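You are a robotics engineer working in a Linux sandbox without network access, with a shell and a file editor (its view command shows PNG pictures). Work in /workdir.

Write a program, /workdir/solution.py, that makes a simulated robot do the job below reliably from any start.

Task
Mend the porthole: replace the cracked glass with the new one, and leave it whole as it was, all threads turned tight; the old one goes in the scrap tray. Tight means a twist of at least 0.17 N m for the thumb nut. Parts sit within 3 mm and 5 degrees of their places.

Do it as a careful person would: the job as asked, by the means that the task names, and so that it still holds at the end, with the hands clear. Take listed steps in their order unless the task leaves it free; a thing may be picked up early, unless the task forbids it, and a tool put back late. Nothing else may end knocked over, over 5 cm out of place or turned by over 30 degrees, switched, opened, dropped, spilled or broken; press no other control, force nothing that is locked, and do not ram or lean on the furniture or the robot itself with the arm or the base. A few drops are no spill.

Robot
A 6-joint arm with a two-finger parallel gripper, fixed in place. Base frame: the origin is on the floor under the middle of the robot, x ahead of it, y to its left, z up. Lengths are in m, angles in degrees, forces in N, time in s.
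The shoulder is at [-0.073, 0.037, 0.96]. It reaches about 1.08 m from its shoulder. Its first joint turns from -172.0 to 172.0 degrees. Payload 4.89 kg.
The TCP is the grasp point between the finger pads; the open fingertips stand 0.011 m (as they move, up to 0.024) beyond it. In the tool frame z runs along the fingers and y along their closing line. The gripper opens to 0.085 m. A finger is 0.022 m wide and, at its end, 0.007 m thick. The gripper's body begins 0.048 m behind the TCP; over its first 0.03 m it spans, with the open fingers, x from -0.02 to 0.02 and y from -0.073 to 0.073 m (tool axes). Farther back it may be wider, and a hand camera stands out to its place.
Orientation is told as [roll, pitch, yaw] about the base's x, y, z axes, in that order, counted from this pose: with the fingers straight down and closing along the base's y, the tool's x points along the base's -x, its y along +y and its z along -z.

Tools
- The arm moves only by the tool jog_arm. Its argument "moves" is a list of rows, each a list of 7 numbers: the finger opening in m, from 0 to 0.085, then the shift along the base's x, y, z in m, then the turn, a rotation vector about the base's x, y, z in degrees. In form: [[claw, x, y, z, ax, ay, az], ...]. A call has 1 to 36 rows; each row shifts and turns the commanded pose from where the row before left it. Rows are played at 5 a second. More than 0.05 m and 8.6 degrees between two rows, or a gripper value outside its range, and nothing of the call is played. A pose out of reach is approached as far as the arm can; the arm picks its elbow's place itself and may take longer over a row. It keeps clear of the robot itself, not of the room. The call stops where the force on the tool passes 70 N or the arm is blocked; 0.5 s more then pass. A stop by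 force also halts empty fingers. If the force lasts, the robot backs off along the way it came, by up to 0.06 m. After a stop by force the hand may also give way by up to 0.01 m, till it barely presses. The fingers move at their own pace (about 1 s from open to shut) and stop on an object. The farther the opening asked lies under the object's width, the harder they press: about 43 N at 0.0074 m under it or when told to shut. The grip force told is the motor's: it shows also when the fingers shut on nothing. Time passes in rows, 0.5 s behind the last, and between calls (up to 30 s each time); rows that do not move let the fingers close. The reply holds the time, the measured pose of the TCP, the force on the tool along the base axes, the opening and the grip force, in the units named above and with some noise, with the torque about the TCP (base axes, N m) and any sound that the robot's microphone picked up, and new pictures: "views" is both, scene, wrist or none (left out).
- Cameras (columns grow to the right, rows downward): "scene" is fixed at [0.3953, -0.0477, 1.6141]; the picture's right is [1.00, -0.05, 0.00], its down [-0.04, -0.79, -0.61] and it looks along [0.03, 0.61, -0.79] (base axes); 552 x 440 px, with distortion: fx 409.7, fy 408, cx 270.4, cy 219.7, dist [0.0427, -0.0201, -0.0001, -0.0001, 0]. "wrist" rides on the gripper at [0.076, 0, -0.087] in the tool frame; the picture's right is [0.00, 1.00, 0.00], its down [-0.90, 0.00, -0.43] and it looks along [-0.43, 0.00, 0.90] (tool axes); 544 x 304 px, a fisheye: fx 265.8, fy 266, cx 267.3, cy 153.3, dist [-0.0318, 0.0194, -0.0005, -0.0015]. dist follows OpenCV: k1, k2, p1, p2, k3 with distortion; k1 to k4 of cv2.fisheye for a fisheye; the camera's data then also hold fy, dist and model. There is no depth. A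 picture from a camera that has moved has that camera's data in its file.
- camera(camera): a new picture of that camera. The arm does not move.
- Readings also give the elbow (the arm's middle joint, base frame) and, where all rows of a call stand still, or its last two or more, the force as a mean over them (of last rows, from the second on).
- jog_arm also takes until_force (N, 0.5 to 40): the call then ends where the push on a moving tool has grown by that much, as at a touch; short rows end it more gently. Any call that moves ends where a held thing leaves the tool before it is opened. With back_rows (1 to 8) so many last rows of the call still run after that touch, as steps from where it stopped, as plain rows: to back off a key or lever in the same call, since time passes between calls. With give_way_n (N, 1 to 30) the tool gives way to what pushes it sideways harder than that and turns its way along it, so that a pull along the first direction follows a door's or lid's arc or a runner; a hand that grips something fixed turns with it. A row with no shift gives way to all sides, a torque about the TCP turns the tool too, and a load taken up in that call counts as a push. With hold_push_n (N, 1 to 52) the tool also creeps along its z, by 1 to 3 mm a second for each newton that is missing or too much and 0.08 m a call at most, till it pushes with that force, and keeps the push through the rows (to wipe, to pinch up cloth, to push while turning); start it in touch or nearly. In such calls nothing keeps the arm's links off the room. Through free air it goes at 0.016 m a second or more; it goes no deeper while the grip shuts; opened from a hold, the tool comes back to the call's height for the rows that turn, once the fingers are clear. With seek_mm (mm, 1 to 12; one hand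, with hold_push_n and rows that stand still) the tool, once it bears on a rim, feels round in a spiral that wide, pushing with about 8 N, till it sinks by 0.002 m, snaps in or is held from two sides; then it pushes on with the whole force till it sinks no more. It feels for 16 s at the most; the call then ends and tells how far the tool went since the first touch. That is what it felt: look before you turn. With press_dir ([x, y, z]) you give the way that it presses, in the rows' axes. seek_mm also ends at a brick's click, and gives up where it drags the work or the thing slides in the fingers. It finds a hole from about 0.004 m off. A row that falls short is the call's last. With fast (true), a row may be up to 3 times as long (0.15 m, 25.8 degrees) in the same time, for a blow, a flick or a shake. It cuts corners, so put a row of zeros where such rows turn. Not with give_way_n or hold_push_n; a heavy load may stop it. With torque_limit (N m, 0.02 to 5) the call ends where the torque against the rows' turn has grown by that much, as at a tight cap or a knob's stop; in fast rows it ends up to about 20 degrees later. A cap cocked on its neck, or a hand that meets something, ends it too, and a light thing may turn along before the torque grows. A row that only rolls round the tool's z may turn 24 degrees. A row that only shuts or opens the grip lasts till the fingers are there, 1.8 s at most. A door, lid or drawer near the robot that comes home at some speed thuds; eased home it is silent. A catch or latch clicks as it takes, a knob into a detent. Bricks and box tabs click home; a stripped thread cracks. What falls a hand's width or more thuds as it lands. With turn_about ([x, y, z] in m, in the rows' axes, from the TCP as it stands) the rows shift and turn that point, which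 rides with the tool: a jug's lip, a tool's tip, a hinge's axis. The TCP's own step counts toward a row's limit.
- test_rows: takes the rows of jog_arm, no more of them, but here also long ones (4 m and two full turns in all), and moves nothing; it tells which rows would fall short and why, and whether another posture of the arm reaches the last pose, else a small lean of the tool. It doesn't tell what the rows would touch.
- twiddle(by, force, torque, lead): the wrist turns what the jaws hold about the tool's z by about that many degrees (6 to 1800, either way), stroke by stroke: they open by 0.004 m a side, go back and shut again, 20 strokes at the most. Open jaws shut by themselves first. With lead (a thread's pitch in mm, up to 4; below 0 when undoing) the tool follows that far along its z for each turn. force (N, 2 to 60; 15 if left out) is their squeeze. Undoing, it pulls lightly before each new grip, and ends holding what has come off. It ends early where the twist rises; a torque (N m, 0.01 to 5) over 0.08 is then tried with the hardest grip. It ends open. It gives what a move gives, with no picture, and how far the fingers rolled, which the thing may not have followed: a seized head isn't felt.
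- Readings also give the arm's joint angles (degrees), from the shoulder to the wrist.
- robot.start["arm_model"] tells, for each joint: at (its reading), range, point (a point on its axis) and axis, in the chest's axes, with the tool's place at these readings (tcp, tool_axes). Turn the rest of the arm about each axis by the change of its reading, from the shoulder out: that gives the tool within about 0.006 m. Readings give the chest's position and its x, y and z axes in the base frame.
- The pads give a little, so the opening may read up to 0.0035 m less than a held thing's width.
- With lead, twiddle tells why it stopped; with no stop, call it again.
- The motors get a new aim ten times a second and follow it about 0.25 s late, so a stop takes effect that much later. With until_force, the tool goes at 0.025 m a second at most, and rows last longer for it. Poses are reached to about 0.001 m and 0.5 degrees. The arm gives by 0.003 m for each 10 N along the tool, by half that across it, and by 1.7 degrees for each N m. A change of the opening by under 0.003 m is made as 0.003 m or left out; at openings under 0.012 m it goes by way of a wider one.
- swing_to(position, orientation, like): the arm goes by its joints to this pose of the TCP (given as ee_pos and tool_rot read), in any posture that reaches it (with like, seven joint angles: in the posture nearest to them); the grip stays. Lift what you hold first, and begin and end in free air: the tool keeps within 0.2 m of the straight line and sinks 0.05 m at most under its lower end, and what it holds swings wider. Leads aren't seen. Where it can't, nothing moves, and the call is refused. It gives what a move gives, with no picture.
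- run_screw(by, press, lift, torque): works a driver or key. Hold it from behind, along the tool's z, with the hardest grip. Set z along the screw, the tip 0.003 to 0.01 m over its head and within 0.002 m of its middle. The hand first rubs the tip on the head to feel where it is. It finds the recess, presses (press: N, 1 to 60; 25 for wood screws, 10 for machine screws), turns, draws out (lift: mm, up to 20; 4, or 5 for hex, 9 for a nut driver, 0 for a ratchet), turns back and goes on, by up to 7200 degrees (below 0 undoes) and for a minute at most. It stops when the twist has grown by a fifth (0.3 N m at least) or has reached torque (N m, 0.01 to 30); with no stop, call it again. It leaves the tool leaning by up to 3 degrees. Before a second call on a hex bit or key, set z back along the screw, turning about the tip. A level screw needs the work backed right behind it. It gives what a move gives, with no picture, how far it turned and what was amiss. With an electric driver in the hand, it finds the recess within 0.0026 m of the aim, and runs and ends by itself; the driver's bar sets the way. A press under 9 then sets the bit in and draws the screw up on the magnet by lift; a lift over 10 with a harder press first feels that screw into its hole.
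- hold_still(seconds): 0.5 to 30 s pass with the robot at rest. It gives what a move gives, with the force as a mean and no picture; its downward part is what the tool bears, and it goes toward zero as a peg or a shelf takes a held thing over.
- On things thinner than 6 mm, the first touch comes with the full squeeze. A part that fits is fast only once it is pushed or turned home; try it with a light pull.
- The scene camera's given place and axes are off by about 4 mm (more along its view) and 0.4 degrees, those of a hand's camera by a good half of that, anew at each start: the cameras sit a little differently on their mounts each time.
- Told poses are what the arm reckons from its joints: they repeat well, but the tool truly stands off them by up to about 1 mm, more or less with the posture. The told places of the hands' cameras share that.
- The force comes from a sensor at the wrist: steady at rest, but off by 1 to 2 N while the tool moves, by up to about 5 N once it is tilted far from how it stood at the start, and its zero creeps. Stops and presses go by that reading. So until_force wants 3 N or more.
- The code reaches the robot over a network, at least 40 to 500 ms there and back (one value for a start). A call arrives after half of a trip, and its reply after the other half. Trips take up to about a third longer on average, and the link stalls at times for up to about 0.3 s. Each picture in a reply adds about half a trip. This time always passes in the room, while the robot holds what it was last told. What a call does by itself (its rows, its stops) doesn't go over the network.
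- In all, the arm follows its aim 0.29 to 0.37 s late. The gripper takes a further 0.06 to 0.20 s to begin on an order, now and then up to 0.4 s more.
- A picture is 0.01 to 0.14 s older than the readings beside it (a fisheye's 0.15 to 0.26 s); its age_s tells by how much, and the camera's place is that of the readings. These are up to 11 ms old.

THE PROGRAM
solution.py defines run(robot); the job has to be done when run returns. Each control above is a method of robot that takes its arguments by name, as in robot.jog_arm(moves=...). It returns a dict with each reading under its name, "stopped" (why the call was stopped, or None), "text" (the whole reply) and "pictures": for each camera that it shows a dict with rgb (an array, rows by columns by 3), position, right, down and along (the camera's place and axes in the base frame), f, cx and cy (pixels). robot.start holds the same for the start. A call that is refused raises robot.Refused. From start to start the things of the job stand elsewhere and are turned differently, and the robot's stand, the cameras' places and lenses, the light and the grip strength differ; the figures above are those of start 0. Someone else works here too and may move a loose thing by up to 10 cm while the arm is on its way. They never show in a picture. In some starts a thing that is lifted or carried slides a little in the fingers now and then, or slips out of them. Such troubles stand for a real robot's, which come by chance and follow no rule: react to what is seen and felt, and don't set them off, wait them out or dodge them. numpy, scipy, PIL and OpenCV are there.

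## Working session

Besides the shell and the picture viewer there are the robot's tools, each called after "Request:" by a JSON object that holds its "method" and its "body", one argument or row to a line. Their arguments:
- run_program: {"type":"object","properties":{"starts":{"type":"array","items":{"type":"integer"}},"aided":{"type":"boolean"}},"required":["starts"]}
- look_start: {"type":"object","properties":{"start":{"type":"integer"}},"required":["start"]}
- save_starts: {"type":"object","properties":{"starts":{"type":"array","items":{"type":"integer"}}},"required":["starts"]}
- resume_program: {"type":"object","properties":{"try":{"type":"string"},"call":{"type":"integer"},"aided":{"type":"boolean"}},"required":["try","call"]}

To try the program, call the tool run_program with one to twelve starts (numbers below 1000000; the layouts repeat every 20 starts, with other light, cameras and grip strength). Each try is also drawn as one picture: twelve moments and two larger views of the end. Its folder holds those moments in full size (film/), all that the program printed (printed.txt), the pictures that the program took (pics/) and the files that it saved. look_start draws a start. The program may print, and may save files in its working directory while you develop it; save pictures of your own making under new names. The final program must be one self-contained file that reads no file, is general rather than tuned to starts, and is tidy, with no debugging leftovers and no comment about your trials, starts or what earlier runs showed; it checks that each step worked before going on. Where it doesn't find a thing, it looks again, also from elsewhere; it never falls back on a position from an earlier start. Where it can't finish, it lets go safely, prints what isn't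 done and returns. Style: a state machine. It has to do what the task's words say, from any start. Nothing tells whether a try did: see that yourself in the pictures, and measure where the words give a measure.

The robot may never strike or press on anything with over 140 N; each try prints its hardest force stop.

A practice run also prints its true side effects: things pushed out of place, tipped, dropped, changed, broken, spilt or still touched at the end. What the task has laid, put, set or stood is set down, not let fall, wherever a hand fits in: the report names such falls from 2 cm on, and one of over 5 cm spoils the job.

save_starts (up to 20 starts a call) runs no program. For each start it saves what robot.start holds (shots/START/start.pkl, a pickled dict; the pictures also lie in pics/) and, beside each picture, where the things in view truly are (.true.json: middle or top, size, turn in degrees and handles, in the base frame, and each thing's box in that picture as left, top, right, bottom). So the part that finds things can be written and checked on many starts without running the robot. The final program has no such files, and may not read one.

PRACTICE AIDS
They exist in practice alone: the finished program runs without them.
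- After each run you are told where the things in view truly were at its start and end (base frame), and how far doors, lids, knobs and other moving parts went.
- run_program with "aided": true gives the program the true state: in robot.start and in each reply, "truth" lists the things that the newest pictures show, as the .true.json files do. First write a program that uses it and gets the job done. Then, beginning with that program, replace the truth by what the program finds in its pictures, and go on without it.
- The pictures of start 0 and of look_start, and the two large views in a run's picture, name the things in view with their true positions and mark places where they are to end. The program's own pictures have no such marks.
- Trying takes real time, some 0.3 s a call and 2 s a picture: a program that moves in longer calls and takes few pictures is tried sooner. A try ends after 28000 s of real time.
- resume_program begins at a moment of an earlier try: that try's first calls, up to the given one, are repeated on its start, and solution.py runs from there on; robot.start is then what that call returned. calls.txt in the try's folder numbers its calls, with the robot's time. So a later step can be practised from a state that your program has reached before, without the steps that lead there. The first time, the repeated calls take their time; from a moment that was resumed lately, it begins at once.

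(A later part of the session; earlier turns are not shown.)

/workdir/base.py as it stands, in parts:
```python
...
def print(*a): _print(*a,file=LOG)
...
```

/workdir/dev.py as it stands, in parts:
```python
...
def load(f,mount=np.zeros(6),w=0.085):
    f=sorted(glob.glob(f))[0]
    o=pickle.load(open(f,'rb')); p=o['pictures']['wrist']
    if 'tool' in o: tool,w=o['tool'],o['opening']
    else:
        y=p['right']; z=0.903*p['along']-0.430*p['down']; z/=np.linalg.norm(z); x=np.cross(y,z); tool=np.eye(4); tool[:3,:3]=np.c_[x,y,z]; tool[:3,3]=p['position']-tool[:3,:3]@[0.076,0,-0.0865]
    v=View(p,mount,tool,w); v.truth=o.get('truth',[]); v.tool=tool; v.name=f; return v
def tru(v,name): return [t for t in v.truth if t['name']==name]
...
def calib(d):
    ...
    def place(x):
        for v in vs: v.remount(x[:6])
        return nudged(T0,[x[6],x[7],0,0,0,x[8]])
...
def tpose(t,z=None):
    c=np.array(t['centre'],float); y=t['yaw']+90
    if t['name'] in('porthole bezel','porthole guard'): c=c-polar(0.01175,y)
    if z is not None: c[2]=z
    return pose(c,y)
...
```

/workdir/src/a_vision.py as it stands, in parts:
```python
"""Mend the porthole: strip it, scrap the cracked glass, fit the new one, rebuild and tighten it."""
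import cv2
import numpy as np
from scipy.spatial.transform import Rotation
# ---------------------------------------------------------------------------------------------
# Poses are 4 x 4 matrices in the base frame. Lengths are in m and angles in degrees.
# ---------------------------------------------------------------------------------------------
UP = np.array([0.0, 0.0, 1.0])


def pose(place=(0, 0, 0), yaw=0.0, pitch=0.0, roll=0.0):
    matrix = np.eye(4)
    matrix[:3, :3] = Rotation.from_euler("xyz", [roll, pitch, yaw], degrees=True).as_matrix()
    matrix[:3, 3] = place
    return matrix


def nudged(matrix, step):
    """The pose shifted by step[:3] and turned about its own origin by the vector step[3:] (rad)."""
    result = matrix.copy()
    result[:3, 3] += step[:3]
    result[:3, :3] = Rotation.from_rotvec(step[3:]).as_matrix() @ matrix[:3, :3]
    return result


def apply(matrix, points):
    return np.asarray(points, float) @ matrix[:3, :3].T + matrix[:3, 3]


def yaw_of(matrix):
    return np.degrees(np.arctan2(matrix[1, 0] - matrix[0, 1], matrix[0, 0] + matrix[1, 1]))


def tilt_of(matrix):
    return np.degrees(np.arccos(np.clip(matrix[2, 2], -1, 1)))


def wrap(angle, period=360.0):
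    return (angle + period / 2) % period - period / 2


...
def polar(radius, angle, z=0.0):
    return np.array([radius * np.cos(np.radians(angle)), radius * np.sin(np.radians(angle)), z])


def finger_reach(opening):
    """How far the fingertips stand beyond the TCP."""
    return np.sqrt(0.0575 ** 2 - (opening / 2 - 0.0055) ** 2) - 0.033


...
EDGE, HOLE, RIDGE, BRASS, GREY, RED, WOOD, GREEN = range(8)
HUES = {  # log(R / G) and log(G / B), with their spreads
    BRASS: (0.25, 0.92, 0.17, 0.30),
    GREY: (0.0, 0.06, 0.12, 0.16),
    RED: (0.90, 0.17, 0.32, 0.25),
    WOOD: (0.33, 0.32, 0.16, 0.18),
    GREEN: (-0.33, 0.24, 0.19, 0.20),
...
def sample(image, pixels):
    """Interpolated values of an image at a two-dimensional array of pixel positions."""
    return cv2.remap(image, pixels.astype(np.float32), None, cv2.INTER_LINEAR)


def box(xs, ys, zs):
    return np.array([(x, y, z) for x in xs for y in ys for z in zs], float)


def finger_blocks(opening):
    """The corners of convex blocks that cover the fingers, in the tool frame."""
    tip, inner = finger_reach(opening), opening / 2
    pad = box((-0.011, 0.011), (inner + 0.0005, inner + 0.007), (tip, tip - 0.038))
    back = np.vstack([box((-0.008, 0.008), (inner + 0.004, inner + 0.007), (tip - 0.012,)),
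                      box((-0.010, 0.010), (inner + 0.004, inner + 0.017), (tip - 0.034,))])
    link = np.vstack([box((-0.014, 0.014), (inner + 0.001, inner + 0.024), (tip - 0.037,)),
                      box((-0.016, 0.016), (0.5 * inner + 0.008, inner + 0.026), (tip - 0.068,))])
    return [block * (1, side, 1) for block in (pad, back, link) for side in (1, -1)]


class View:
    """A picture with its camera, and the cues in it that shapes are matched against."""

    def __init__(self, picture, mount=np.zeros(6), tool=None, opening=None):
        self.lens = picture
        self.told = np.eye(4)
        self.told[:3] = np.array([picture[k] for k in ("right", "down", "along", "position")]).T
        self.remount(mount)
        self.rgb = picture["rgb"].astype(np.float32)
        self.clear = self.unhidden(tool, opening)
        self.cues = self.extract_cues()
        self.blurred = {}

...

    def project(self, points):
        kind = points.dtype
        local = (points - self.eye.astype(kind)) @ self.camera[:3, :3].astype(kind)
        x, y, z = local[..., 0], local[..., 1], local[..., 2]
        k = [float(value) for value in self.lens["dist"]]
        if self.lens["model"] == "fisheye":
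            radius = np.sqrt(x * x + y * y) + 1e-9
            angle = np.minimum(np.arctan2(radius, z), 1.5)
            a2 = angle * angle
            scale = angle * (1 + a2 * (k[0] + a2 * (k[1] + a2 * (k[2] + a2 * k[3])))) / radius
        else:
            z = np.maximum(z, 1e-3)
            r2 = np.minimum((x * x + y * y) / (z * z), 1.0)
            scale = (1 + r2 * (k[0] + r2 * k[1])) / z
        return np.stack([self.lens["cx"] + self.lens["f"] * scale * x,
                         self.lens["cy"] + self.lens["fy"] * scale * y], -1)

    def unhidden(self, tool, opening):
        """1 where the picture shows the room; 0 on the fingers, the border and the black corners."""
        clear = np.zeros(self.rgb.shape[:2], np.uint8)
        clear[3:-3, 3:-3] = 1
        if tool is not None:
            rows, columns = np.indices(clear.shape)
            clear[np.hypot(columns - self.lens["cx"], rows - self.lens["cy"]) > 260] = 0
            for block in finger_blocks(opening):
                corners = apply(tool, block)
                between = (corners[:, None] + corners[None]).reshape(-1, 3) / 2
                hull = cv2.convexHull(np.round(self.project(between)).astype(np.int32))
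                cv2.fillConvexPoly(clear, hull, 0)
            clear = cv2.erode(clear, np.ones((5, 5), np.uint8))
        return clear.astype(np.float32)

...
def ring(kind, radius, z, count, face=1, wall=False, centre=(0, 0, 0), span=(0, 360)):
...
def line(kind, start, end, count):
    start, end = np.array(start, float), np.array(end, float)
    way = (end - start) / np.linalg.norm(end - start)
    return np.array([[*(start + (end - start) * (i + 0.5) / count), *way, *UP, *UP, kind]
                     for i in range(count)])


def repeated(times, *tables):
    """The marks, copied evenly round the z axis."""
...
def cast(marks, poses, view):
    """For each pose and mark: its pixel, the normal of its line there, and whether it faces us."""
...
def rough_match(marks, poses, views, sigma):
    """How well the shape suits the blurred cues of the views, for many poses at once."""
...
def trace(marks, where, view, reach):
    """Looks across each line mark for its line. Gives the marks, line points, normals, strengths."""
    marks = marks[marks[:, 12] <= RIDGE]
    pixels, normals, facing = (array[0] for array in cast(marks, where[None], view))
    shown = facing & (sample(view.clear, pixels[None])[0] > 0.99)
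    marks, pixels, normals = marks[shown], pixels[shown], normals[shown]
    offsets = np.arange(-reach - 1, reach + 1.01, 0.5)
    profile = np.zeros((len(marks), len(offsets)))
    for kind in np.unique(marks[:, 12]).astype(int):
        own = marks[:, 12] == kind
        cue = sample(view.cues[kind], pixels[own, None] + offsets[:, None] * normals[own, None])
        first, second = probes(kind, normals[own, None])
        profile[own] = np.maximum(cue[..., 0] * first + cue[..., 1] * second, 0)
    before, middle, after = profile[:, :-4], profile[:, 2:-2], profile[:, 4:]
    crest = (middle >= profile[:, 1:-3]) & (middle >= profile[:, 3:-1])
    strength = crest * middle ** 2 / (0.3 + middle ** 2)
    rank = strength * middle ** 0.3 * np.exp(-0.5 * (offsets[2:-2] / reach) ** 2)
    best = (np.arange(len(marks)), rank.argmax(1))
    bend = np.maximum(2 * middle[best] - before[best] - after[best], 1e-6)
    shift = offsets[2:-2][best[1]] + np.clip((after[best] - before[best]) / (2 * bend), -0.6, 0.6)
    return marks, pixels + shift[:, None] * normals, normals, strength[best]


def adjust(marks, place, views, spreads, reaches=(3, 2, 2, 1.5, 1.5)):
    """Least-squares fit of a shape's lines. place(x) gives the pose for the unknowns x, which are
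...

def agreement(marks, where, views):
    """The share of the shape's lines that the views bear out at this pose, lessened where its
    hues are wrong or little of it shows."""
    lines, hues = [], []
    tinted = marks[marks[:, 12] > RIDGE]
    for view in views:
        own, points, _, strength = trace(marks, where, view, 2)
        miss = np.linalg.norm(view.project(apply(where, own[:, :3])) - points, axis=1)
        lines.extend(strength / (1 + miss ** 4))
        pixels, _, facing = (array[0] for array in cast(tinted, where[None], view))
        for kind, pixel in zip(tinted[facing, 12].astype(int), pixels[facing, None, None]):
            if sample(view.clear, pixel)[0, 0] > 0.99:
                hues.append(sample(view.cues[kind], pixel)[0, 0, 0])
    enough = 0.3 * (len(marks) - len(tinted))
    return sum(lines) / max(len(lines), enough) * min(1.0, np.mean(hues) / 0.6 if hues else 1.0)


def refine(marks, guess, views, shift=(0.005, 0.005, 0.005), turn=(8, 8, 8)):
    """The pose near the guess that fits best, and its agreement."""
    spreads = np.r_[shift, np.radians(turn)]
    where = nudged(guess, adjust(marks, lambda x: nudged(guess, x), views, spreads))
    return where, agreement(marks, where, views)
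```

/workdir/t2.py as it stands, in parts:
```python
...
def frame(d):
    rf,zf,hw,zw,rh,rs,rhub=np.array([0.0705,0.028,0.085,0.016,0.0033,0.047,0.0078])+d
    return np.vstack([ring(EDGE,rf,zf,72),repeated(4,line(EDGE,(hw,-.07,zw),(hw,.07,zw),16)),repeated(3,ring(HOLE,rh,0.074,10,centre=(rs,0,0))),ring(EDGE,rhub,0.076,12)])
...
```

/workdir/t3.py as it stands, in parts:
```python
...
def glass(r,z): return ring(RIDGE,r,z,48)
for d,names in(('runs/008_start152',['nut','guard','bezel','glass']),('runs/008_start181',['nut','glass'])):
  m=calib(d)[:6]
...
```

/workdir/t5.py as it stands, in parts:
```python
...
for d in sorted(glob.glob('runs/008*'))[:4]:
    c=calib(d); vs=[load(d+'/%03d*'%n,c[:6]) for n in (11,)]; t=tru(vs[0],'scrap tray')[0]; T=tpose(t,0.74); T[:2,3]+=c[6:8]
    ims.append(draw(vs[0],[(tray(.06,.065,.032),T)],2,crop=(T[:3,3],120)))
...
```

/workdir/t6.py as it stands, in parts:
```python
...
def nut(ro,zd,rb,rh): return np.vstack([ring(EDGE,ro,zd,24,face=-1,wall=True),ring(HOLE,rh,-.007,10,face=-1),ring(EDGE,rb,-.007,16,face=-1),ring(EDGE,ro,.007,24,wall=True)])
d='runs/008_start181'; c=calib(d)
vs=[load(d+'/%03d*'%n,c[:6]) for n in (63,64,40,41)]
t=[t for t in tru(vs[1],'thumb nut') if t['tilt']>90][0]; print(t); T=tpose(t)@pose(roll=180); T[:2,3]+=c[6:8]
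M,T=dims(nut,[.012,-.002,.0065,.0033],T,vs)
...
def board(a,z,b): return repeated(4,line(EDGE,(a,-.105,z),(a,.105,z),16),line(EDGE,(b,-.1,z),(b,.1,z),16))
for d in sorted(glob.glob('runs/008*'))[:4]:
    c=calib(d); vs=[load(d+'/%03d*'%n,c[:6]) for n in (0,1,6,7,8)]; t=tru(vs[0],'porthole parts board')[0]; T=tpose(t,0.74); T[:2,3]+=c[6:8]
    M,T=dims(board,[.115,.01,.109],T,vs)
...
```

View /workdir/v/a.png

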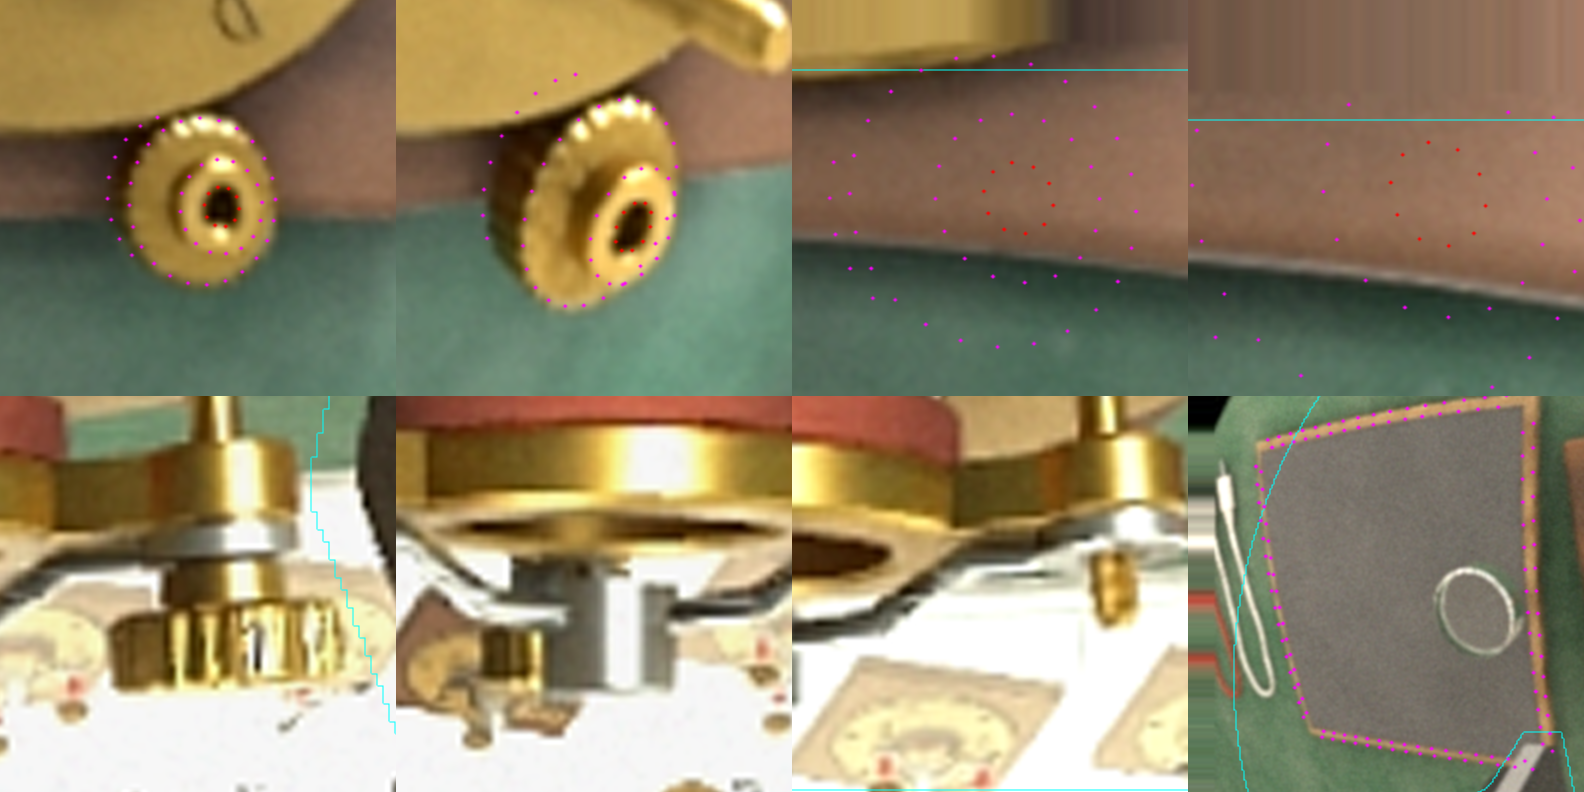

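```bash
cd /workdir && python3 - <<'E'
s=open('src/a_vision.py').read()
a=s.index('def refine(')
s=s[:a]+'''# How far a first guess may be off: shifts along, then turns about, x, y and z.
FREE = np.array([0.004, 0.004, 0.004, 0.14, 0.14, 0.14])
LEVEL = np.array([0.004, 0.004, 1e-5, 1e-4, 1e-4, 0.06])
GRIPPED = np.array([0.003, 0.0006, 0.003, 0.015, 0.10, 0.04])


def refine(marks, guess, views, freedom):
    """The pose near the guess that fits best, and its agreement."""
    where = nudged(guess, adjust(marks, lambda x: nudged(guess, x), views, freedom))
    return where, agreement(marks, where, views)


def scattered(poses, count, spreads):
    """Each pose, followed by count - 1 random neighbours of it."""
    steps = RANDOM.normal(size=(len(poses), count, 6)) * spreads
    steps *= RANDOM.choice([0.3, 1.0], size=steps.shape)
    steps[:, 0] = 0
    result = np.repeat(poses, count, axis=0)
    steps = steps.reshape(-1, 6)
    result[:, :3, 3] += steps[:, :3]
    result[:, :3, :3] = Rotation.from_rotvec(steps[:, 3:]).as_matrix() @ result[:, :3, :3]
    return result


def leading(poses, scores, count):
    """The best poses, with no two of them nearly alike."""
    poses = poses[np.argsort(-scores)[:20 * count]]
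    cells = np.round(np.c_[poses[:, :3, 3] / 0.005, poses[:, :3, 2] / 0.3]).astype(int)
    return poses[np.sort(np.unique(cells, axis=0, return_index=True)[1])[:count]]


def search(marks, seeds, views, freedom):
    """Climbs from the most promising seeds to the poses that fit best, best first."""
    few = marks[::1 + len(marks) // 60]
    poses, scores = seeds, rough_match(few, seeds, views, 3)
    for sigma, keep, trials, size in ((3, 120, 30, 1.2), (3, 60, 40, 1), (2, 40, 40, 0.8),
                                      (2, 24, 50, 0.6), (1, 16, 50, 0.4), (1, 10, 60, 0.25)):
        poses = scattered(leading(poses, scores, keep), trials, size * freedom)
        scores = rough_match(few if sigma == 3 else marks, poses, views, sigma).reshape(-1, trials)
        poses, scores = poses[scores.argmax(1) + trials * np.arange(len(scores))], scores.max(1)
    fits = [refine(marks, guess, views, freedom) for guess in leading(poses, scores, 5)]
    return sorted(fits, key=lambda fit: -fit[1])
'''
s=s.replace("UP = np.array([0.0, 0.0, 1.0])\n","UP = np.array([0.0, 0.0, 1.0])\nRANDOM = np.random.default_rng(0)\n")
open('src/a_vision.py','w').write(s)
E
cat > src/b_things.py <<'E'


# ---------------------------------------------------------------------------------------------
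# The things of the job. Each has its origin in the middle of its underside. Its marks are what
# the cameras look for; its blocks are convex lumps that the hand has to keep clear of.
# ---------------------------------------------------------------------------------------------
TABLE = 0.74
STUD_CIRCLE = 0.047
STUD_TOP = 0.069
LUG = (STUD_CIRCLE, 0, 0)


def drum(radius, low, high, centre=(0, 0, 0)):
    return np.array([polar(radius, angle, z) + centre
                     for z in (low, high) for angle in range(0, 360, 30)])


def around(times, *blocks):
    return [apply(pose(yaw=360 * i / times), block) for block in blocks for i in range(times)]


def hoop(inner, outer, height):
    return around(12, np.array([polar(radius, angle, z) for radius in (inner, outer)
                                for angle in (-16, 16) for z in (0, height)]))


def glass_rim(z, side):
    """The near half of the upper rim shines, and so does the far half of the lower one, which
    refraction lifts to half height."""
    marks = ring(RIDGE, 0.0254, z, 40)
    marks[:, 6:9] = marks[:, 9:12] = side * 0.98 * marks[:, :3] * (1, 1, 0) / 0.0254 + 0.19 * UP
    return marks


class Thing:
    """Something that stands level on the table."""
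    freedom = LEVEL
    belly = 0.0

    def __init__(self, name):
        self.name = name
        self.where = None


class Frame(Thing):
    folds = 1
    marks = np.vstack([ring(EDGE, 0.0706, 0.0288, 72), ring(BRASS, 0.063, 0.028, 18),
                       repeated(4, line(EDGE, (0.0845, -0.07, 0.0184), (0.0845, 0.07, 0.0184), 16),
                                ring(WOOD, 0.009, 0.02, 3, centre=(0.068, 0.068, 0)))])
    blocks = [box((-0.085, 0.085), (-0.085, 0.085), (0, 0.02)), drum(0.072, 0, 0.028),
              *hoop(0.027, 0.031, 0.032), *around(3, drum(0.003, 0, STUD_TOP, LUG))]
    assembled = np.vstack([marks, ring(EDGE, 0.0076, 0.076, 12),
                           repeated(3, ring(HOLE, 0.0033, 0.074, 10, centre=LUG))])


class Tray(Thing):
    folds = 2
    floor = 0.004
    marks = repeated(2, line(EDGE, (0.06, -0.05, 0.031), (0.06, 0.05, 0.031), 12),
                     line(EDGE, (-0.045, 0.065, 0.031), (0.045, 0.065, 0.031), 12),
                     ring(RED, 0.047, 0.02, 8, span=(0, 180)))
    blocks = [box((-0.06, 0.06), (-0.065, 0.065), (0, floor)),
              *around(2, box((0.056, 0.06), (-0.065, 0.065), (0, 0.032)),
                      box((-0.06, 0.06), (0.061, 0.065), (0, 0.032)))]


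class Board(Thing):
    folds = 4
    marks = repeated(4, line(EDGE, (0.115, -0.105, 0.009), (0.115, 0.105, 0.009), 12),
                     line(EDGE, (0.109, -0.1, 0.009), (0.109, 0.1, 0.009), 11),
                     line(GREY, (0.097, -0.1, 0.01), (0.097, 0.1, 0.01), 5))
    blocks = [box((-0.115, 0.115), (-0.115, 0.115), (0, 0.01))]


class Part(Thing):
    """A part of the porthole. It is taken across its width with the TCP at grip, and belongs at
    seat in the frame's axes. A round part has no folds."""
    freedom = FREE
    folds = 0

    def __init__(self, name, seat, fitted=True):
        super().__init__(name)
        self.seat = seat
        self.fitted = fitted


class Nut(Part):
    radius, width, opening, squeeze, grip = 0.0125, 0.0245, 0.036, 0.016, (0, 0, 0.031)
    waist = 0.0095
    marks = np.vstack([ring(EDGE, 0.0121, 0.014, 24, wall=True), ring(HOLE, 0.0031, 0.014, 12),
                       ring(BRASS, 0.008, 0.014, 8), ring(BRASS, 0.0122, waist, 8, face=0),
                       ring(EDGE, 0.0121, 0.0055, 24, face=-1, wall=True),
                       ring(EDGE, 0.0068, 0, 12, face=-1), ring(HOLE, 0.003, 0, 12, face=-1),
                       ring(BRASS, 0.0095, 0.005, 8, face=-1)])
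    blocks = [drum(0.0125, 0.005, 0.014), drum(0.007, 0, 0.005)]


class Guard(Part):
    radius, width, opening, squeeze, grip = 0.056, 0.0157, 0.030, 0.006, (0, 0, 0.037)
    folds = 3
    marks = np.vstack([ring(EDGE, 0.0077, 0.02, 12), ring(GREY, 0.004, 0.02, 4),
                       repeated(3, ring(EDGE, 0.0089, 0.004, 12, centre=LUG, span=(-155, 155)),
                                ring(HOLE, 0.0033, 0.004, 6, centre=LUG),
                                ring(GREY, 0.006, 0.004, 5, centre=LUG),
                                line(GREY, (0.012, 0, 0.012), (0.036, 0, 0.004), 3))])
    blocks = [drum(0.008, 0.006, 0.02),
              *around(3, drum(0.009, 0, 0.004, LUG), box((0.008, 0.024), (-0.002, 0.002), (0.013,)),
                      box((0.024, 0.04), (-0.002, 0.002), (0.008,)))]


class Bezel(Part):
    radius, width, opening, squeeze, grip = 0.056, 0.060, 0.072, 0.050, (0.002, 0, 0.021)
    folds = 3
    belly = 0.008
    marks = np.vstack([ring(EDGE, 0.0199, 0.009, 30), ring(BRASS, 0.025, 0.009, 12),
                       repeated(3, ring(EDGE, 0.0295, 0.009, 10, span=(16, 104)),
                                ring(EDGE, 0.0088, 0.009, 10, centre=LUG, span=(-130, 130)),
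                                ring(HOLE, 0.0035, 0.009, 6, centre=LUG),
                                line(EDGE, (0.031, 0.0061, 0.009), (0.04, 0.0061, 0.009), 2),
                                line(EDGE, (0.031, -0.0061, 0.009), (0.04, -0.0061, 0.009), 2),
                                ring(BRASS, 0.006, 0.009, 3, centre=LUG))])
    blocks = [*hoop(0.02, 0.03, 0.009),
              *around(3, drum(0.009, 0, 0.009, LUG), box((0.03, 0.04), (-0.006, 0.006), (0, 0.009)))]


class Gasket(Part):
    radius, width, opening, squeeze, grip = 0.029, 0.058, 0.070, 0.053, (0, 0, 0.0218)
    marks = np.vstack([ring(EDGE, 0.0288, 0.008, 36, wall=True), ring(EDGE, 0.021, 0.008, 30),
                       ring(RED, 0.025, 0.008, 16)])
    blocks = hoop(0.021, 0.029, 0.008)
    band = ring(RED, 0.029, 0.003, 36, face=0)


class Glass(Part):
    radius, width, opening, squeeze, grip = 0.026, 0.0518, 0.066, 0.043, (0, 0, 0.029)
    marks = np.vstack([glass_rim(0.0163, 1), glass_rim(0.0075, -1)])
    blocks = [drum(0.026, 0, 0.016)]


class Relief:
    """The heights of the table and of some things on it, on a grid of millimetres."""
    SIZE = 1600
    CORNER = np.array([-0.3, -0.5])

    def __init__(self, things):
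        self.grid = np.full((self.SIZE, self.SIZE), TABLE, np.float32)
        blocks = [apply(thing.where, block) for thing in things if thing.where is not None
                  for block in thing.blocks]
        for block in sorted(blocks, key=lambda corners: corners[:, 2].max()):
            hull = cv2.convexHull(self.cells(block).astype(np.int32))
            cv2.fillConvexPoly(self.grid, hull, float(block[:, 2].max()))

    def cells(self, points):
        return np.clip((points[..., :2] - self.CORNER) * 1000 + 0.5, 0, self.SIZE - 1).astype(int)

    def height(self, points):
        cells = self.cells(points)
        return self.grid[cells[..., 1], cells[..., 0]]

    def clearance(self, points):
        return (points[..., 2] - self.height(points)).min(-1)

    def highest(self, place, radius):
        """The greatest height within a radius of a place."""
        column, row = self.cells(place)
        reach = int(1000 * radius)
        rows, columns = np.ogrid[-reach:reach + 1, -reach:reach + 1]
        patch = self.grid[row - reach:row + reach + 1, column - reach:column + reach + 1]
        return float(patch[np.hypot(rows, columns) <= reach].max())


def strewn(thing, centre, radius, relief, count=16000):
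    """Random poses in which the thing might rest on the relief, within a radius of a centre."""
    reach, angle = radius * np.sqrt(RANDOM.random(count)), RANDOM.uniform(0, 2 * np.pi, count)
    lean = np.zeros(count)
    if isinstance(thing, Nut):
        lean = RANDOM.choice([0, 0, 180, 180, 42, 90, -1, -1], count)
        lean = np.where(lean < 0, np.degrees(np.arccos(RANDOM.uniform(-1, 1, count))), lean)
    elif isinstance(thing, Part):
        lean = np.abs(RANDOM.normal(0, 20, count)) * (RANDOM.random(count) < 0.6)
    spins = RANDOM.uniform(0, 360, (2, count))
    poses = np.tile(np.eye(4), (count, 1, 1))
    poses[:, :3, :3] = Rotation.from_euler("zyz", np.c_[spins[0], lean, spins[1]], True).as_matrix()
    poses[:, :2, 3] = centre[:2] + np.c_[reach * np.cos(angle), reach * np.sin(angle)]
    corners = np.vstack(thing.blocks)
    corners = corners[RANDOM.permutation(len(corners))[:48]]
    poses[:, 2, 3] = -relief.clearance(corners @ poses[:, :3, :3].transpose(0, 2, 1)
                                       + poses[:, None, :3, 3])
    poses[:, 2, 3] += thing.belly * RANDOM.integers(2, size=count)
    if not isinstance(thing, Part):
        poses[:, 2, 3] = TABLE
    return poses
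E
cat > t7.py <<'E'
exec(open('dev.py').read())
R0=Relief([])
for i in range(20):
    s=pickle.load(open(f'shots/{i}/start.pkl','rb')); v=View(s['pictures']['scene'])
    import json; T=json.load(open(glob.glob(f'shots/{i}/pics/*scene*.true.json')[0])); T=T['things'] if isinstance(T,dict) else T
    t=[t for t in T if t['name']=='porthole frame'][0]; t0=time.time()
    F=Frame('f'); fits=search(F.marks,strewn(F,np.array([0.5,0.3]),0.7,R0,40000),[v],LEVEL*2.5)
    print(i,[(np.round(1000*np.linalg.norm(w[:2,3]-t['centre'][:2])),round(a,2)) for w,a in fits][:4],round(wrap(yaw_of(fits[0][0])-t['yaw'],90),1),'%.1fs'%(time.time()-t0))
E
python3 t7.py | sed 's/np.float64//g;s/np.float32//g'
```

```text
0 [((10.0), (0.78)), ((401.0), (0.26)), ((401.0), (0.26)), ((388.0), (0.21))] -0.6 0.8s
1 [((10.0), (0.71)), ((10.0), (0.7))] -0.3 0.8s
2 [((10.0), (0.64)), ((10.0), (0.63)), ((9.0), (0.63)), ((12.0), (0.38))] 1.5 0.8s
3 [((5.0), (0.65)), ((6.0), (0.46)), ((19.0), (0.24))] -0.7 0.8s
4 [((15.0), (0.68)), ((15.0), (0.68)), ((15.0), (0.68)), ((15.0), (0.68))] 0.1 0.8s
5 [((4.0), (0.75)), ((367.0), (0.25)), ((374.0), (0.23)), ((374.0), (0.21))] 0.7 0.8s
6 [((5.0), (0.68)), ((5.0), (0.68))] 0.6 0.8s
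7 [((12.0), (0.61)), ((398.0), (0.26)), ((398.0), (0.25)), ((398.0), (0.24))] -0.2 0.8s
8 [((7.0), (0.75)), ((7.0), (0.75)), ((7.0), (0.75)), ((7.0), (0.75))] -0.7 0.8s
9 [((4.0), (0.6)), ((350.0), (0.32)), ((350.0), (0.32)), ((356.0), (0.29))] -0.1 0.9s
10 [((2.0), (0.71)), ((2.0), (0.71))] 0.4 0.8s
11 [((9.0), (0.67)), ((7.0), (0.63))] -2.4 0.8s
12 [((11.0), (0.65)), ((11.0), (0.65)), ((11.0), (0.64))] -0.2 0.8s
13 [((14.0), (0.59))] -2.4 0.8s
14 [((7.0), (0.61)), ((343.0), (0.3)), ((344.0), (0.3)), ((355.0), (0.24))] 0.1 0.8s
15 [((17.0), (0.64)), ((17.0), (0.64)), ((20.0), (0.47))] 0.6 0.8s
16 [((11.0), (0.6)), ((12.0), (0.56)), ((11.0), (0.31)), ((8.0), (0.29))] 0.5 0.8s
17 [((10.0), (0.55)), ((10.0), (0.55)), ((12.0), (0.23)), ((484.0), (0.21))] 1.2 0.8s
18 [((9.0), (0.67)), ((9.0), (0.67))] -0.2 0.8s
19 [((9.0), (0.63)), ((9.0), (0.63))] 0.2 0.8s
```

```bash
cd /workdir && cat > t8.py <<'E'
exec(open('dev.py').read())
def rep(tag,fits,t,t0):
    P=tpose(t); out=[]
    for w,a in fits[:3]:
        c=apply(w,[0,0,t['size'][2]/2]); out.append('%.0f/%.0f/%.0f:%.2f'%(1000*np.linalg.norm(c[:2]-P[:2,3]),1000*(c[2]-P[2,3]),tilt_of(w),a))
    print('  ',tag,'tilt',t['tilt'],' '.join(out),'%.1fs'%(time.time()-t0))
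R0=Relief([])
for d in sorted(glob.glob('runs/008*'))[::2]:
    print(d); vs=[load(d+'/%03d*'%n) for n in (0,1)]; t=tru(vs[0],'porthole frame')[0]; c=np.array(t['centre']); th=[]
    for K,nm,r in((Frame,'porthole frame',.06),(Tray,'scrap tray',.4),(Board,'porthole parts board',.45)):
        t0=time.time(); F=K('x'); fits=search(F.marks,strewn(F,c,r,R0,40000),vs,LEVEL*1.5); rep(nm,fits,tru(vs[0],nm)[0],t0); F.where=fits[0][0]; th.append(F)
    R=Relief(th); G=Glass('g',None); t0=time.time(); s=strewn(G,th[2].where[:3,3],.25,R,40000); s=s[np.linalg.norm(s[:,:2,3]-c[:2],axis=1)>.08]
    rep('glass',search(G.marks,s,vs,FREE),tru(vs[0],'glass')[0],t0)
for d in ('runs/008_start152','runs/008_start181'):
  m=calib(d)[:6]; print(d)
  for f in sorted(glob.glob(d+'/*_near.pkl')):
        k=f.split('_')[-2]; n=int(f.split('/')[-1][:3]); vs=[load(f,m),load(d+'/%03d*'%(n-1),m)]
        nm={'nut':'thumb nut','guard':'porthole guard','bezel':'porthole bezel','glass':'glass'}[k]
        t=min(tru(vs[0],nm),key=lambda t:np.linalg.norm(t['centre']-vs[0].tool[:3,3]))
        F=Frame('f'); F.where=tpose(tru(vs[1],'porthole frame')[0],.74); R=Relief([F])
        P={'nut':Nut,'guard':Guard,'bezel':Bezel,'glass':Glass}[k]('x',None); t0=time.time()
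        rep(k,search(P.marks,strewn(P,np.array(t['centre'])+[.01,.01,0],.05,R),vs,FREE),t,t0)
E
python3 t8.py
```

```text
runs/008_start110
   porthole frame tilt 0 3/0/0:0.51 1.2s
   scrap tray tilt 0 2/-0/0:0.76 4/0/0:0.70 8/0/0:0.60 0.9s
   porthole parts board tilt 0 3/-0/0:0.65 3/-0/0:0.65 15/-0/0:0.41 1.2s
   glass tilt 18 230/5/41:0.79 240/3/40:0.73 235/8/41:0.72 0.8s
runs/008_start137
   porthole frame tilt 0 2/1/0:0.55 1.1s
   scrap tray tilt 0 1/-0/0:0.61 19/0/0:0.51 15/-0/0:0.49 0.8s
   porthole parts board tilt 0 4/-0/0:0.66 4/0/0:0.66 11/0/0:0.43 1.1s
   glass tilt 0 199/10/39:0.73 201/9/39:0.70 179/6/41:0.69 0.8s
runs/008_start168
   porthole frame tilt 0 3/1/0:0.75 1.2s
   scrap tray tilt 0 6/0/0:0.68 19/0/0:0.55 16/0/0:0.48 0.8s
   porthole parts board tilt 0 3/-0/0:0.86 28/0/0:0.50 16/-0/0:0.49 1.1s
   glass tilt 0 3/-2/1:0.95 3/-3/1:0.95 3/-1/1:0.94 0.8s
runs/008_start22
   porthole frame tilt 0 4/1/0:0.63 1.1s
   scrap tray tilt 0 8/-0/0:0.65 6/-0/0:0.62 6/-0/0:0.58 0.7s
   porthole parts board tilt 0 4/-0/0:0.74 4/0/0:0.74 4/-0/0:0.74 1.1s
   glass tilt 17 210/9/39:0.62 217/8/41:0.61 297/-14/48:0.59 0.8s
runs/008_start65
   porthole frame tilt 0 4/1/0:0.64 1.1s
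   scrap tray tilt 0 4/-0/0:0.82 7/-0/0:0.72 14/-0/0:0.54 0.7s
   porthole parts board tilt 0 5/-0/0:0.78 5/0/0:0.78 5/0/0:0.77 1.2s
   glass tilt 15 309/12/37:0.69 336/9/36:0.68 328/11/37:0.65 0.8s
runs/008_start152
   glass tilt 0 2/0/0:0.90 2/0/0:0.90 2/-0/0:0.90 0.6s
   bezel tilt 0 2/-0/2:0.86 2/-0/2:0.86 2/-1/2:0.86 0.8s
   guard tilt 0 2/-1/0:0.88 2/-1/0:0.88 2/-1/0:0.88 0.7s
   nut tilt 0 5/-3/12:0.86 4/-2/11:0.82 6/-4/22:0.82 0.8s
   nut tilt 0 3/-2/9:0.83 4/-3/13:0.83 3/-2/10:0.83 0.8s
   nut tilt 0 2/-1/9:0.88 3/-2/11:0.83 3/-0/17:0.82 0.8s
runs/008_start181
   glass tilt 0 1/1/0:0.96 1/1/0:0.96 1/1/0:0.96 0.6s
   bezel tilt 0 1/2/5:0.57 1/1/6:0.57 2/1/8:0.57 0.8s
   guard tilt 0 38/-24/42:0.40 4/-1/16:0.32 4/3/12:0.32 0.7s
   nut tilt 0 2/0/8:0.86 2/-1/7:0.82 4/-2/20:0.80 0.8s
   nut tilt 0 4/-2/18:0.82 4/-2/13:0.82 3/-1/11:0.82 0.8s
   nut tilt 160 2/0/158:0.76 2/-0/159:0.75 3/-6/18:0.61 0.8s
```

```bash
cd /workdir && python3 - <<'E'
s=open('src/a_vision.py').read()
s=s.replace('import cv2\n','import copy\n\nimport cv2\n')
a=s.index('def finger_blocks');b=s.index('class View')
s=s[:a]+'''def finger_blocks(opening):
    """The corners of six-sided blocks that make up the fingers, in the hand's axes."""
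    tip, inner = -finger_reach(opening), opening / 2
    sections = [((0.011, inner + 0.0005, inner + 0.007, tip),
                 (0.011, inner + 0.0005, inner + 0.007, tip + 0.038)),
                ((0.008, inner + 0.004, inner + 0.007, tip + 0.012),
                 (0.010, inner + 0.004, inner + 0.017, tip + 0.034)),
                ((0.014, inner + 0.001, inner + 0.024, tip + 0.037),
                 (0.016, inner / 2 + 0.008, inner + 0.026, tip + 0.068))]
    return [np.vstack([box((-half, half), (side * near, side * far), (z,))
                       for half, near, far, z in ends]) for ends in sections for side in (1, -1)]


'''+s[b:]
s=s.replace('''mount=np.zeros(6), tool=None, opening=None):
        self.lens = picture
''','''mount=np.zeros(6), hand=None, opening=None):
        self.lens, self.hand = picture, hand
''').replace('self.unhidden(tool, opening)','self.unhidden(opening)').replace('def unhidden(self, tool, opening)','def unhidden(self, opening)').replace('if tool is not None:','if self.hand is not None:').replace('apply(tool, block)','apply(self.hand, block)')
s=s.replace('''    def project(self, points):''','''    def in_hand(self):
        """The same view, reckoned in the hand's axes."""
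        view = copy.copy(self)
        view.camera = np.linalg.inv(self.hand) @ self.camera
        view.eye = view.camera[:3, 3]
        return view

    def share(self, kind, points):
        """How much of a hue shows at the points; NaN where they are hidden."""
        pixels = self.project(points).reshape(-1, points.shape[-2], 2)
        shares = sample(self.cues[kind], pixels)[..., 0]
        return np.where(sample(self.clear, pixels) > 0.99, shares, np.nan).reshape(points.shape[:-1])

    def project(self, points):''')
s=s.replace('''        profile[own] = np.maximum(cue[..., 0] * first + cue[..., 1] * second, 0)
''','''        across = np.maximum(cue[..., 0] * first + cue[..., 1] * second, 0)
        profile[own] = across ** 3 / ((cue ** 2).sum(-1) + 1e-6)
''')
a=s.index('def agreement');b=s.index('# How far a first')
s=s[:a]+'''def hue_shares(marks, where, views):
    """For each mark of hue that shows in a view, how well its hue is borne out."""
    shares = []
    for view in views:
        facing = cast(marks, where[None], view)[2][0]
        for kind in HUES:
            points = apply(where, marks[facing & (marks[:, 12] == kind), :3])
            if len(points):
                shares.extend(view.share(kind, points))
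    return [share for share in shares if not np.isnan(share)]


def agreement(marks, where, views):
    """The share of the shape's lines that the views bear out at this pose, lessened where its
    hues are wrong or little of it shows."""
    lines = []
    for view in views:
        own, points, _, strength = trace(marks, where, view, 2)
        miss = np.linalg.norm(view.project(apply(where, own[:, :3])) - points, axis=1)
        lines.extend(strength / (1 + miss ** 4))
    enough = 0.2 * (marks[:, 12] <= RIDGE).sum() * min(len(views), 2)
    hues = hue_shares(marks, where, views) or [1.0]
    return sum(lines) / max(len(lines), enough) * min(1.0, np.mean(hues) / 0.6)


'''+s[b:]
s=s.replace('''# Poses are 4 x 4 matrices in the base frame. Lengths are in m and angles in degrees.
''','''# Poses are 4 x 4 matrices in the base frame. Lengths are in m and angles in degrees. The hand's
# pose is that of the TCP, with z pointing back from the fingers and the camera on its -x side.
''')
open('src/a_vision.py','w').write(s)
d=open('dev.py').read()
d=d.replace("    if 'tool' in o: tool,w=o['tool'],o['opening']\n","    if 'ee_pos' in o: tool,w=pose(o['ee_pos'],*o['tool_rot'][::-1]),o['width']\n").replace("@[0.076,0,-0.0865]\n","@[0.076,0,-0.0865]; tool=tool@np.diag([-1.,1,-1,1])\n")
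open('dev.py','w').write(d)
E
cat > src/c_arm.py <<'E'


# ---------------------------------------------------------------------------------------------
# The arm
# ---------------------------------------------------------------------------------------------
WIDE = 0.085
WRIST_LIMIT = 166
ROLL_STEP = 23.8


class Mishap(Exception):
    """A step went wrong in a way that a new attempt may put right."""


class Dropped(Mishap):
    """The held part left the fingers."""


def raised(matrix, height):
    return pose((0, 0, height)) @ matrix


def bearing(place):
    return np.degrees(np.arctan2(place[1], place[0]))


def between(start, end, turn, count):
    """Poses that lead in equal steps from start to end while turning so far about the upright."""
    leans = [Rotation.from_matrix((matrix @ pose(yaw=-yaw_of(matrix)))[:3, :3]).as_rotvec()
             for matrix in (start, end)]
    return [nudged(pose(start[:3, 3] + (end - start)[:3, 3] * part, yaw_of(start) + turn * part),
                   np.r_[0, 0, 0, leans[0] + (leans[1] - leans[0]) * part])
            for part in np.arange(1, count + 1) / count]


def hand_points(opening):
    """Points that fill the fingers, the gripper's body and its camera, in the hand's axes."""
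    body = [box((-0.02, 0.02), (-0.073, 0.073), (0.048, 0.078)),
            box((-0.04, 0.04), (-0.06, 0.06), (0.078, 0.14)),
            box((-0.06, 0.06), (-0.06, 0.06), (0.14, 0.3)),
            box((-0.1, -0.04), (-0.03, 0.03), (0.075, 0.11))]
    points = []
    for block in finger_blocks(opening) + body:
        shares = box(*[np.linspace(0, 1, count) for count in (6, 6, 6)])
        weights = np.abs(1 - shares[:, None] - box((0, 1), (0, 1), (0, 1))).prod(-1)
        points.append(weights @ block)
    return np.vstack(points)


class Arm:
    """Moves the hand. Every move starts from the measured pose, so that no error builds up."""

    def __init__(self, robot):
        self.robot = robot
        self.reading = robot.start
        self.opening = WIDE
        self.mount = np.zeros(6)

    @property
    def hand(self):
        return pose(self.reading["ee_pos"], *self.reading["tool_rot"][::-1])

    @property
    def wrist(self):
        return self.reading["joint angles"][6]

    @property
    def width(self):
        return self.reading["width"]

    def heading(self, place):
        """The yaw at which the wrist is in the middle of its range when the hand is at a place."""
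        return self.reading["joint angles"][0] + wrap(bearing(place) - bearing(self.reading["ee_pos"]))

    def turn_to(self, goal):
        """The turn about the upright that reaches a pose within the wrist's range."""
        now = self.reading["joint angles"][0] - self.wrist
        now += wrap(yaw_of(self.hand) - now)
        middle = self.heading(goal[:3, 3])
        return middle + wrap(yaw_of(goal) - middle) - now

    def rows(self, goals, step):
        start, turned, path = self.hand, 0.0, [self.hand]
        for goal in goals:
            turn = self.turn_to(goal) - turned
            lean = np.degrees(np.linalg.norm(goal[:3, 2] - start[:3, 2]))
            count = max(np.linalg.norm((goal - start)[:3, 3]) / step, (abs(turn) + 1.2 * lean) / 8.3)
            path += between(start, goal, turn, max(1, int(np.ceil(count))))
            start, turned = goal, turned + turn
        path = np.array(path)
        shifts = np.diff(np.round(path[:, :3, 3], 4), axis=0)
        turns = Rotation.from_matrix(path[1:, :3, :3] @ path[:-1, :3, :3].transpose(0, 2, 1))
        return np.c_[np.full(len(shifts), self.opening), shifts, turns.as_rotvec(degrees=True)].tolist()

    def still(self, count=1):
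        return [[self.opening, 0, 0, 0, 0, 0, 0]] * count

    def play(self, rows, views="none", **guards):
        """Plays rows, and tells whether a guard on force or torque ended them early."""
        for first in range(0, len(rows), 36):
            last = first + 36 >= len(rows)
            self.reading = self.robot.jog_arm(moves=rows[first:first + 36],
                                              views=views if last else "none", **guards)
            stopped = self.reading["stopped"]
            if stopped and "left the tool" in stopped:
                raise Dropped("the held part slipped out of the fingers")
            if (stopped and not guards) or "out of reach" in self.reading["text"]:
                raise Mishap("a move fell short: " + (stopped or "out of reach"))
            if stopped:
                return True
        return False

    def move(self, *goals, step=0.04):
        self.play(self.rows(goals, step))

    def settle(self, goal):
        """Moves to a pose nearby and takes out what error is left."""
        for _ in range(3):
            if np.linalg.norm((goal - self.hand)[:3, 3]) > 0.00035 or abs(self.turn_to(goal)) > 0.4:
                self.move(goal, step=0.01)

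    def feel(self, goal, force, step=0.002):
        """Moves slowly, and tells whether something resisted with that force on the way."""
        return self.play(self.rows([goal], step), until_force=force)

    def reaches(self, *goals):
        text = self.robot.test_rows(moves=self.rows(goals, 0.3)[:36])["text"]
        return "short" not in text

    def set_fingers(self, opening):
        self.opening = opening
        self.play(self.still())

    def roll_rows(self, angle, step=ROLL_STEP, rise=0.0):
        count = max(1, int(np.ceil(abs(angle) / step)))
        rises = np.diff(np.round(np.linspace(0, rise, count + 1), 4))
        return [[self.opening, 0, 0, float(up), 0, 0, angle / count] for up in rises]

    def roll_wrist(self, angle):
        """Turns the upright hand on the spot till the wrist joint stands at that angle."""
        self.play(self.roll_rows(self.wrist - angle))

    def look(self, *goals):
        """The wrist camera's view after the hand has come to rest at the last of the goals."""
        self.play((self.rows(goals, 0.04) if goals else []) + self.still(2), views="wrist")
        return View(self.reading["pictures"]["wrist"], self.mount, self.hand, self.width)
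E
cat > probe.py <<'E'
def run(robot):
    arm=Arm(robot)
    for g in (pose((0.6,0.4,0.9)),pose((0.8,0.7,0.9)),pose((0.6,0.4,0.9),190),pose((0.5,0.4,0.77),120,65),pose((0.5,0.4,0.77),-60,65)):
        r=robot.test_rows(moves=arm.rows([g],0.3)[:36]); print(len(arm.rows([g],0.3)),r)
    try: print(robot.test_rows(moves=[[0.08,0.5,0,-0.2,0,0,-170]]))
    except Exception as e: print(e)
    v=arm.look(pose((0.55,0.4,1.0),20,15)); print(arm.reading['text'],arm.reading['pictures'].keys())
    arm.move(pose((0.55,0.4,0.95),-60,60)); print(arm.reading['ee_pos'],arm.reading['tool_rot'],arm.reading['joint angles'])
    arm.move(pose((0.55,0.4,0.95),120,60)); print(arm.reading['ee_pos'],arm.reading['tool_rot'],arm.reading['joint angles'])
    for g in (pose((0.6,0.4,0.9),10),pose((0.62,0.43,0.88),10),pose((0.6,0.43,0.86),100)):
        arm.move(g); print(arm.reading['ee_pos'],arm.reading['tool_rot'],end=' '); t=arm.reading['time']; arm.settle(g); print(arm.reading['ee_pos'],arm.reading['tool_rot'],arm.reading['time']-t)
E
cat src/*.py probe.py > solution.py; python3 t8.py | head -12
```

```text
runs/008_start110
   porthole frame tilt 0 3/0/0:0.50 1.1s
   scrap tray tilt 0 2/-0/0:0.75 4/0/0:0.71 8/0/0:0.60 0.7s
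   porthole parts board tilt 0 3/-0/0:0.64 3/-0/0:0.64 15/-0/0:0.40 1.0s
   glass tilt 18 232/3/40:0.78 246/6/42:0.73 238/5/41:0.73 0.8s
runs/008_start137
   porthole frame tilt 0 2/1/0:0.55 1.1s
   scrap tray tilt 0 1/-0/0:0.61 19/0/0:0.49 15/-0/0:0.47 0.7s
   porthole parts board tilt 0 4/0/0:0.66 4/-0/0:0.66 11/0/0:0.43 1.1s
   glass tilt 0 200/9/39:0.74 199/10/39:0.74 201/8/39:0.72 0.7s
runs/008_start168
   porthole frame tilt 0 3/1/0:0.74 1.1s
```

Request:
{"method": "run_program", "body": {
  "starts": [0]
}}

```text
start 0: the program ran to its end; ended at 37 s after 22 calls; force stops 0; side effects: none; picture: runs/010_start0/film.png
truly, at the start (base frame, m): porthole frame middle [0.502, 0.466, 0.774], turned -97.0 degrees; glass middle [0.572, 0.324, 0.758], turned -171.0 degrees; porthole gasket middle [0.502, 0.466, 0.783], turned -97.0 degrees; porthole bezel middle [0.514, 0.464, 0.792], turned -97.0 degrees; porthole guard middle [0.514, 0.464, 0.806], turned -97.0 degrees; thumb nut middle [0.549, 0.46, 0.807], turned -97.0 degrees; thumb nut middle [0.484, 0.509, 0.807], turned -97.0 degrees; thumb nut middle [0.474, 0.428, 0.807], turned -97.0 degrees; cracked glass middle [0.502, 0.466, 0.776], turned -97.0 degrees; scrap top [0.535, 0.66, 0.744], turned -78.0 degrees
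truly, at the end (base frame, m): porthole frame middle [0.502, 0.466, 0.774], turned -97.0 degrees; glass middle [0.572, 0.324, 0.758], turned -171.0 degrees; porthole gasket middle [0.502, 0.466, 0.783], turned -97.0 degrees; porthole bezel middle [0.514, 0.464, 0.792], turned -97.0 degrees; porthole guard middle [0.514, 0.464, 0.806], turned -97.0 degrees; thumb nut middle [0.549, 0.46, 0.807], turned -97.0 degrees; thumb nut middle [0.474, 0.428, 0.807], turned -97.0 degrees; cracked glass middle [0.502, 0.466, 0.776], turned -97.0 degrees; scrap top [0.535, 0.66, 0.744], turned -78.0 degrees; porthole parts board middle [0.618, 0.229, 0.745], turned -93.0 degrees; scrap tray middle [0.535, 0.66, 0.756], turned -78.0 degrees; leaflet middle [0.91, 0.479, 0.873], turned -89.0 degrees; white plug middle [0.546, 0.085, 0.746], turned -90.0 degrees; white lead middle [0.648, 0.07, 0.743]; duster middle [0.648, 0.819, 0.76], its own corners [[0.53, 0.824, 0.741], [0.651, 0.878, 0.741], [0.76, 0.739, 0.765], [0.728, 0.833, 0.758]], 21% lying open
2 {'stopped': None, 'text': 'every row is in reach', 'every row is in reach': '', 'pictures': {}}
3 {'stopped': None, 'text': 'would fall short: row 3 (row 3: joint 3 at its end (1 is at the shoulder); short by 0.136 m and 0.0 degrees; no clear posture reaches the last pose from here)', 'would fall short': 'row 3 (row 3: joint 3 at its end (1 is at the shoulder); short by 0.136 m and 0.0 degrees; no clear posture reaches the last pose from here)', 'pictures': {}}
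23 {'stopped': None, 'text': 'every row is in reach', 'every row is in reach': '', 'pictures': {}}
24 {'stopped': None, 'text': 'every row is in reach', 'every row is in reach': '', 'pictures': {}}
17 {'stopped': None, 'text': 'every row is in reach', 'every row is in reach': '', 'pictures': {}}
{'stopped': None, 'text': 'would fall short: row 1 (row 1: joint 6 at its end (1 is at the shoulder); short by 0.092 m and 30.0 degrees; another posture of the arm reaches the last pose)', 'would fall short': 'row 1 (row 1: joint 6 at its end (1 is at the shoulder); short by 0.092 m and 30.0 degrees; another posture of the arm reaches the last pose)', 'pictures': {}}
time: 4.6
ee_pos: [0.5498, 0.4001, 0.9999]
tool_rot: [0.0, 15.0, 20.1]
ft_force: [-0.9, 0.3, 0.6]
mean force: [-0.12, -0.16, 0.55]
wrist_torque: [-0.05, -0.16, 0.03]
width: 0.0851
grip_force: 0.0
joint angles: [26.4, 27.7, 0.0, 73.6, 86.4, 88.4, 6.0]
elbow: [0.2343, 0.094, 1.3361]
joints allow a turn about the tool's z of: [170.0, -180.0]
chest position: [0.0001, 0.0, 0.96]
chest axes: [[1.0, 0.0, 0.0], [0.0, 1.0, 0.0], [0.0, 0.0, 1.0]] dict_keys(['wrist'])
[0.55, 0.4001, 0.9496] [-0.3, 60.1, -60.1] [8.0, 28.7, 0.0, 93.3, 88.6, 36.7, 50.8]
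[0.5496, 0.4003, 0.9506] [-0.1, 59.9, 119.9] [45.4, 36.1, 0.0, 82.9, 94.4, 146.6, -61.2]
[0.6008, 0.3995, 0.8998] [0.1, -0.3, 10.1] [0.5995, 0.4004, 0.8999] [0.2, -0.3, 9.6] 3.1000000000000014
[0.6205, 0.4296, 0.88] [-0.4, -0.1, 10.1] [0.6197, 0.4296, 0.8804] [-0.3, -0.2, 10.1] 3.099999999999998
[0.6002, 0.4309, 0.8602] [-0.2, -0.2, 99.8] [0.6007, 0.4297, 0.8604] [-0.3, -0.1, 99.8] 3.1000000000000014
```

```bash
cd /workdir && cat > probe.py <<'E'
def run(robot):
    arm=Arm(robot); arm.move(pose((0.6,0.4,0.9),10)); c=arm.hand[:3,3].copy(); E=[]
    def go(tag,d,n=1,**kw):
        nonlocal c
        arm.play([[0.085,*[x/1000 for x in d],0,0,0]]*n,**kw); c=c+np.array(d)*n/1000
        e=(arm.hand[:3,3]-c)*1000; print(tag,'%.1f %.1f %.1f'%tuple(e),end=' | ')
    for k in range(3): go('still',(0,0,0))
    print()
    for k in range(6): go('+x.3',(0.3,0,0))
    print()
    for k in range(6): go('-x.3',(-0.3,0,0))
    print()
    for k in range(3): go('+x10',(10,0,0)); go('-x10',(-10,0,0))
    print()
    for k in range(3): go('+y10',(0,10,0)); go('-y10',(0,-10,0))
    print()
    for k in range(6): go('-z4',(0,0,-2),2)
    print()
    for k in range(6): go('+z4',(0,0,2),2,until_force=5)
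    print()
    for k in range(3): go('-z20',(0,0,-2),10,until_force=5); go('still',(0,0,0)); go('+z20',(0,0,20))
E
cat src/*.py probe.py > solution.py
```

```text
(no output)
```

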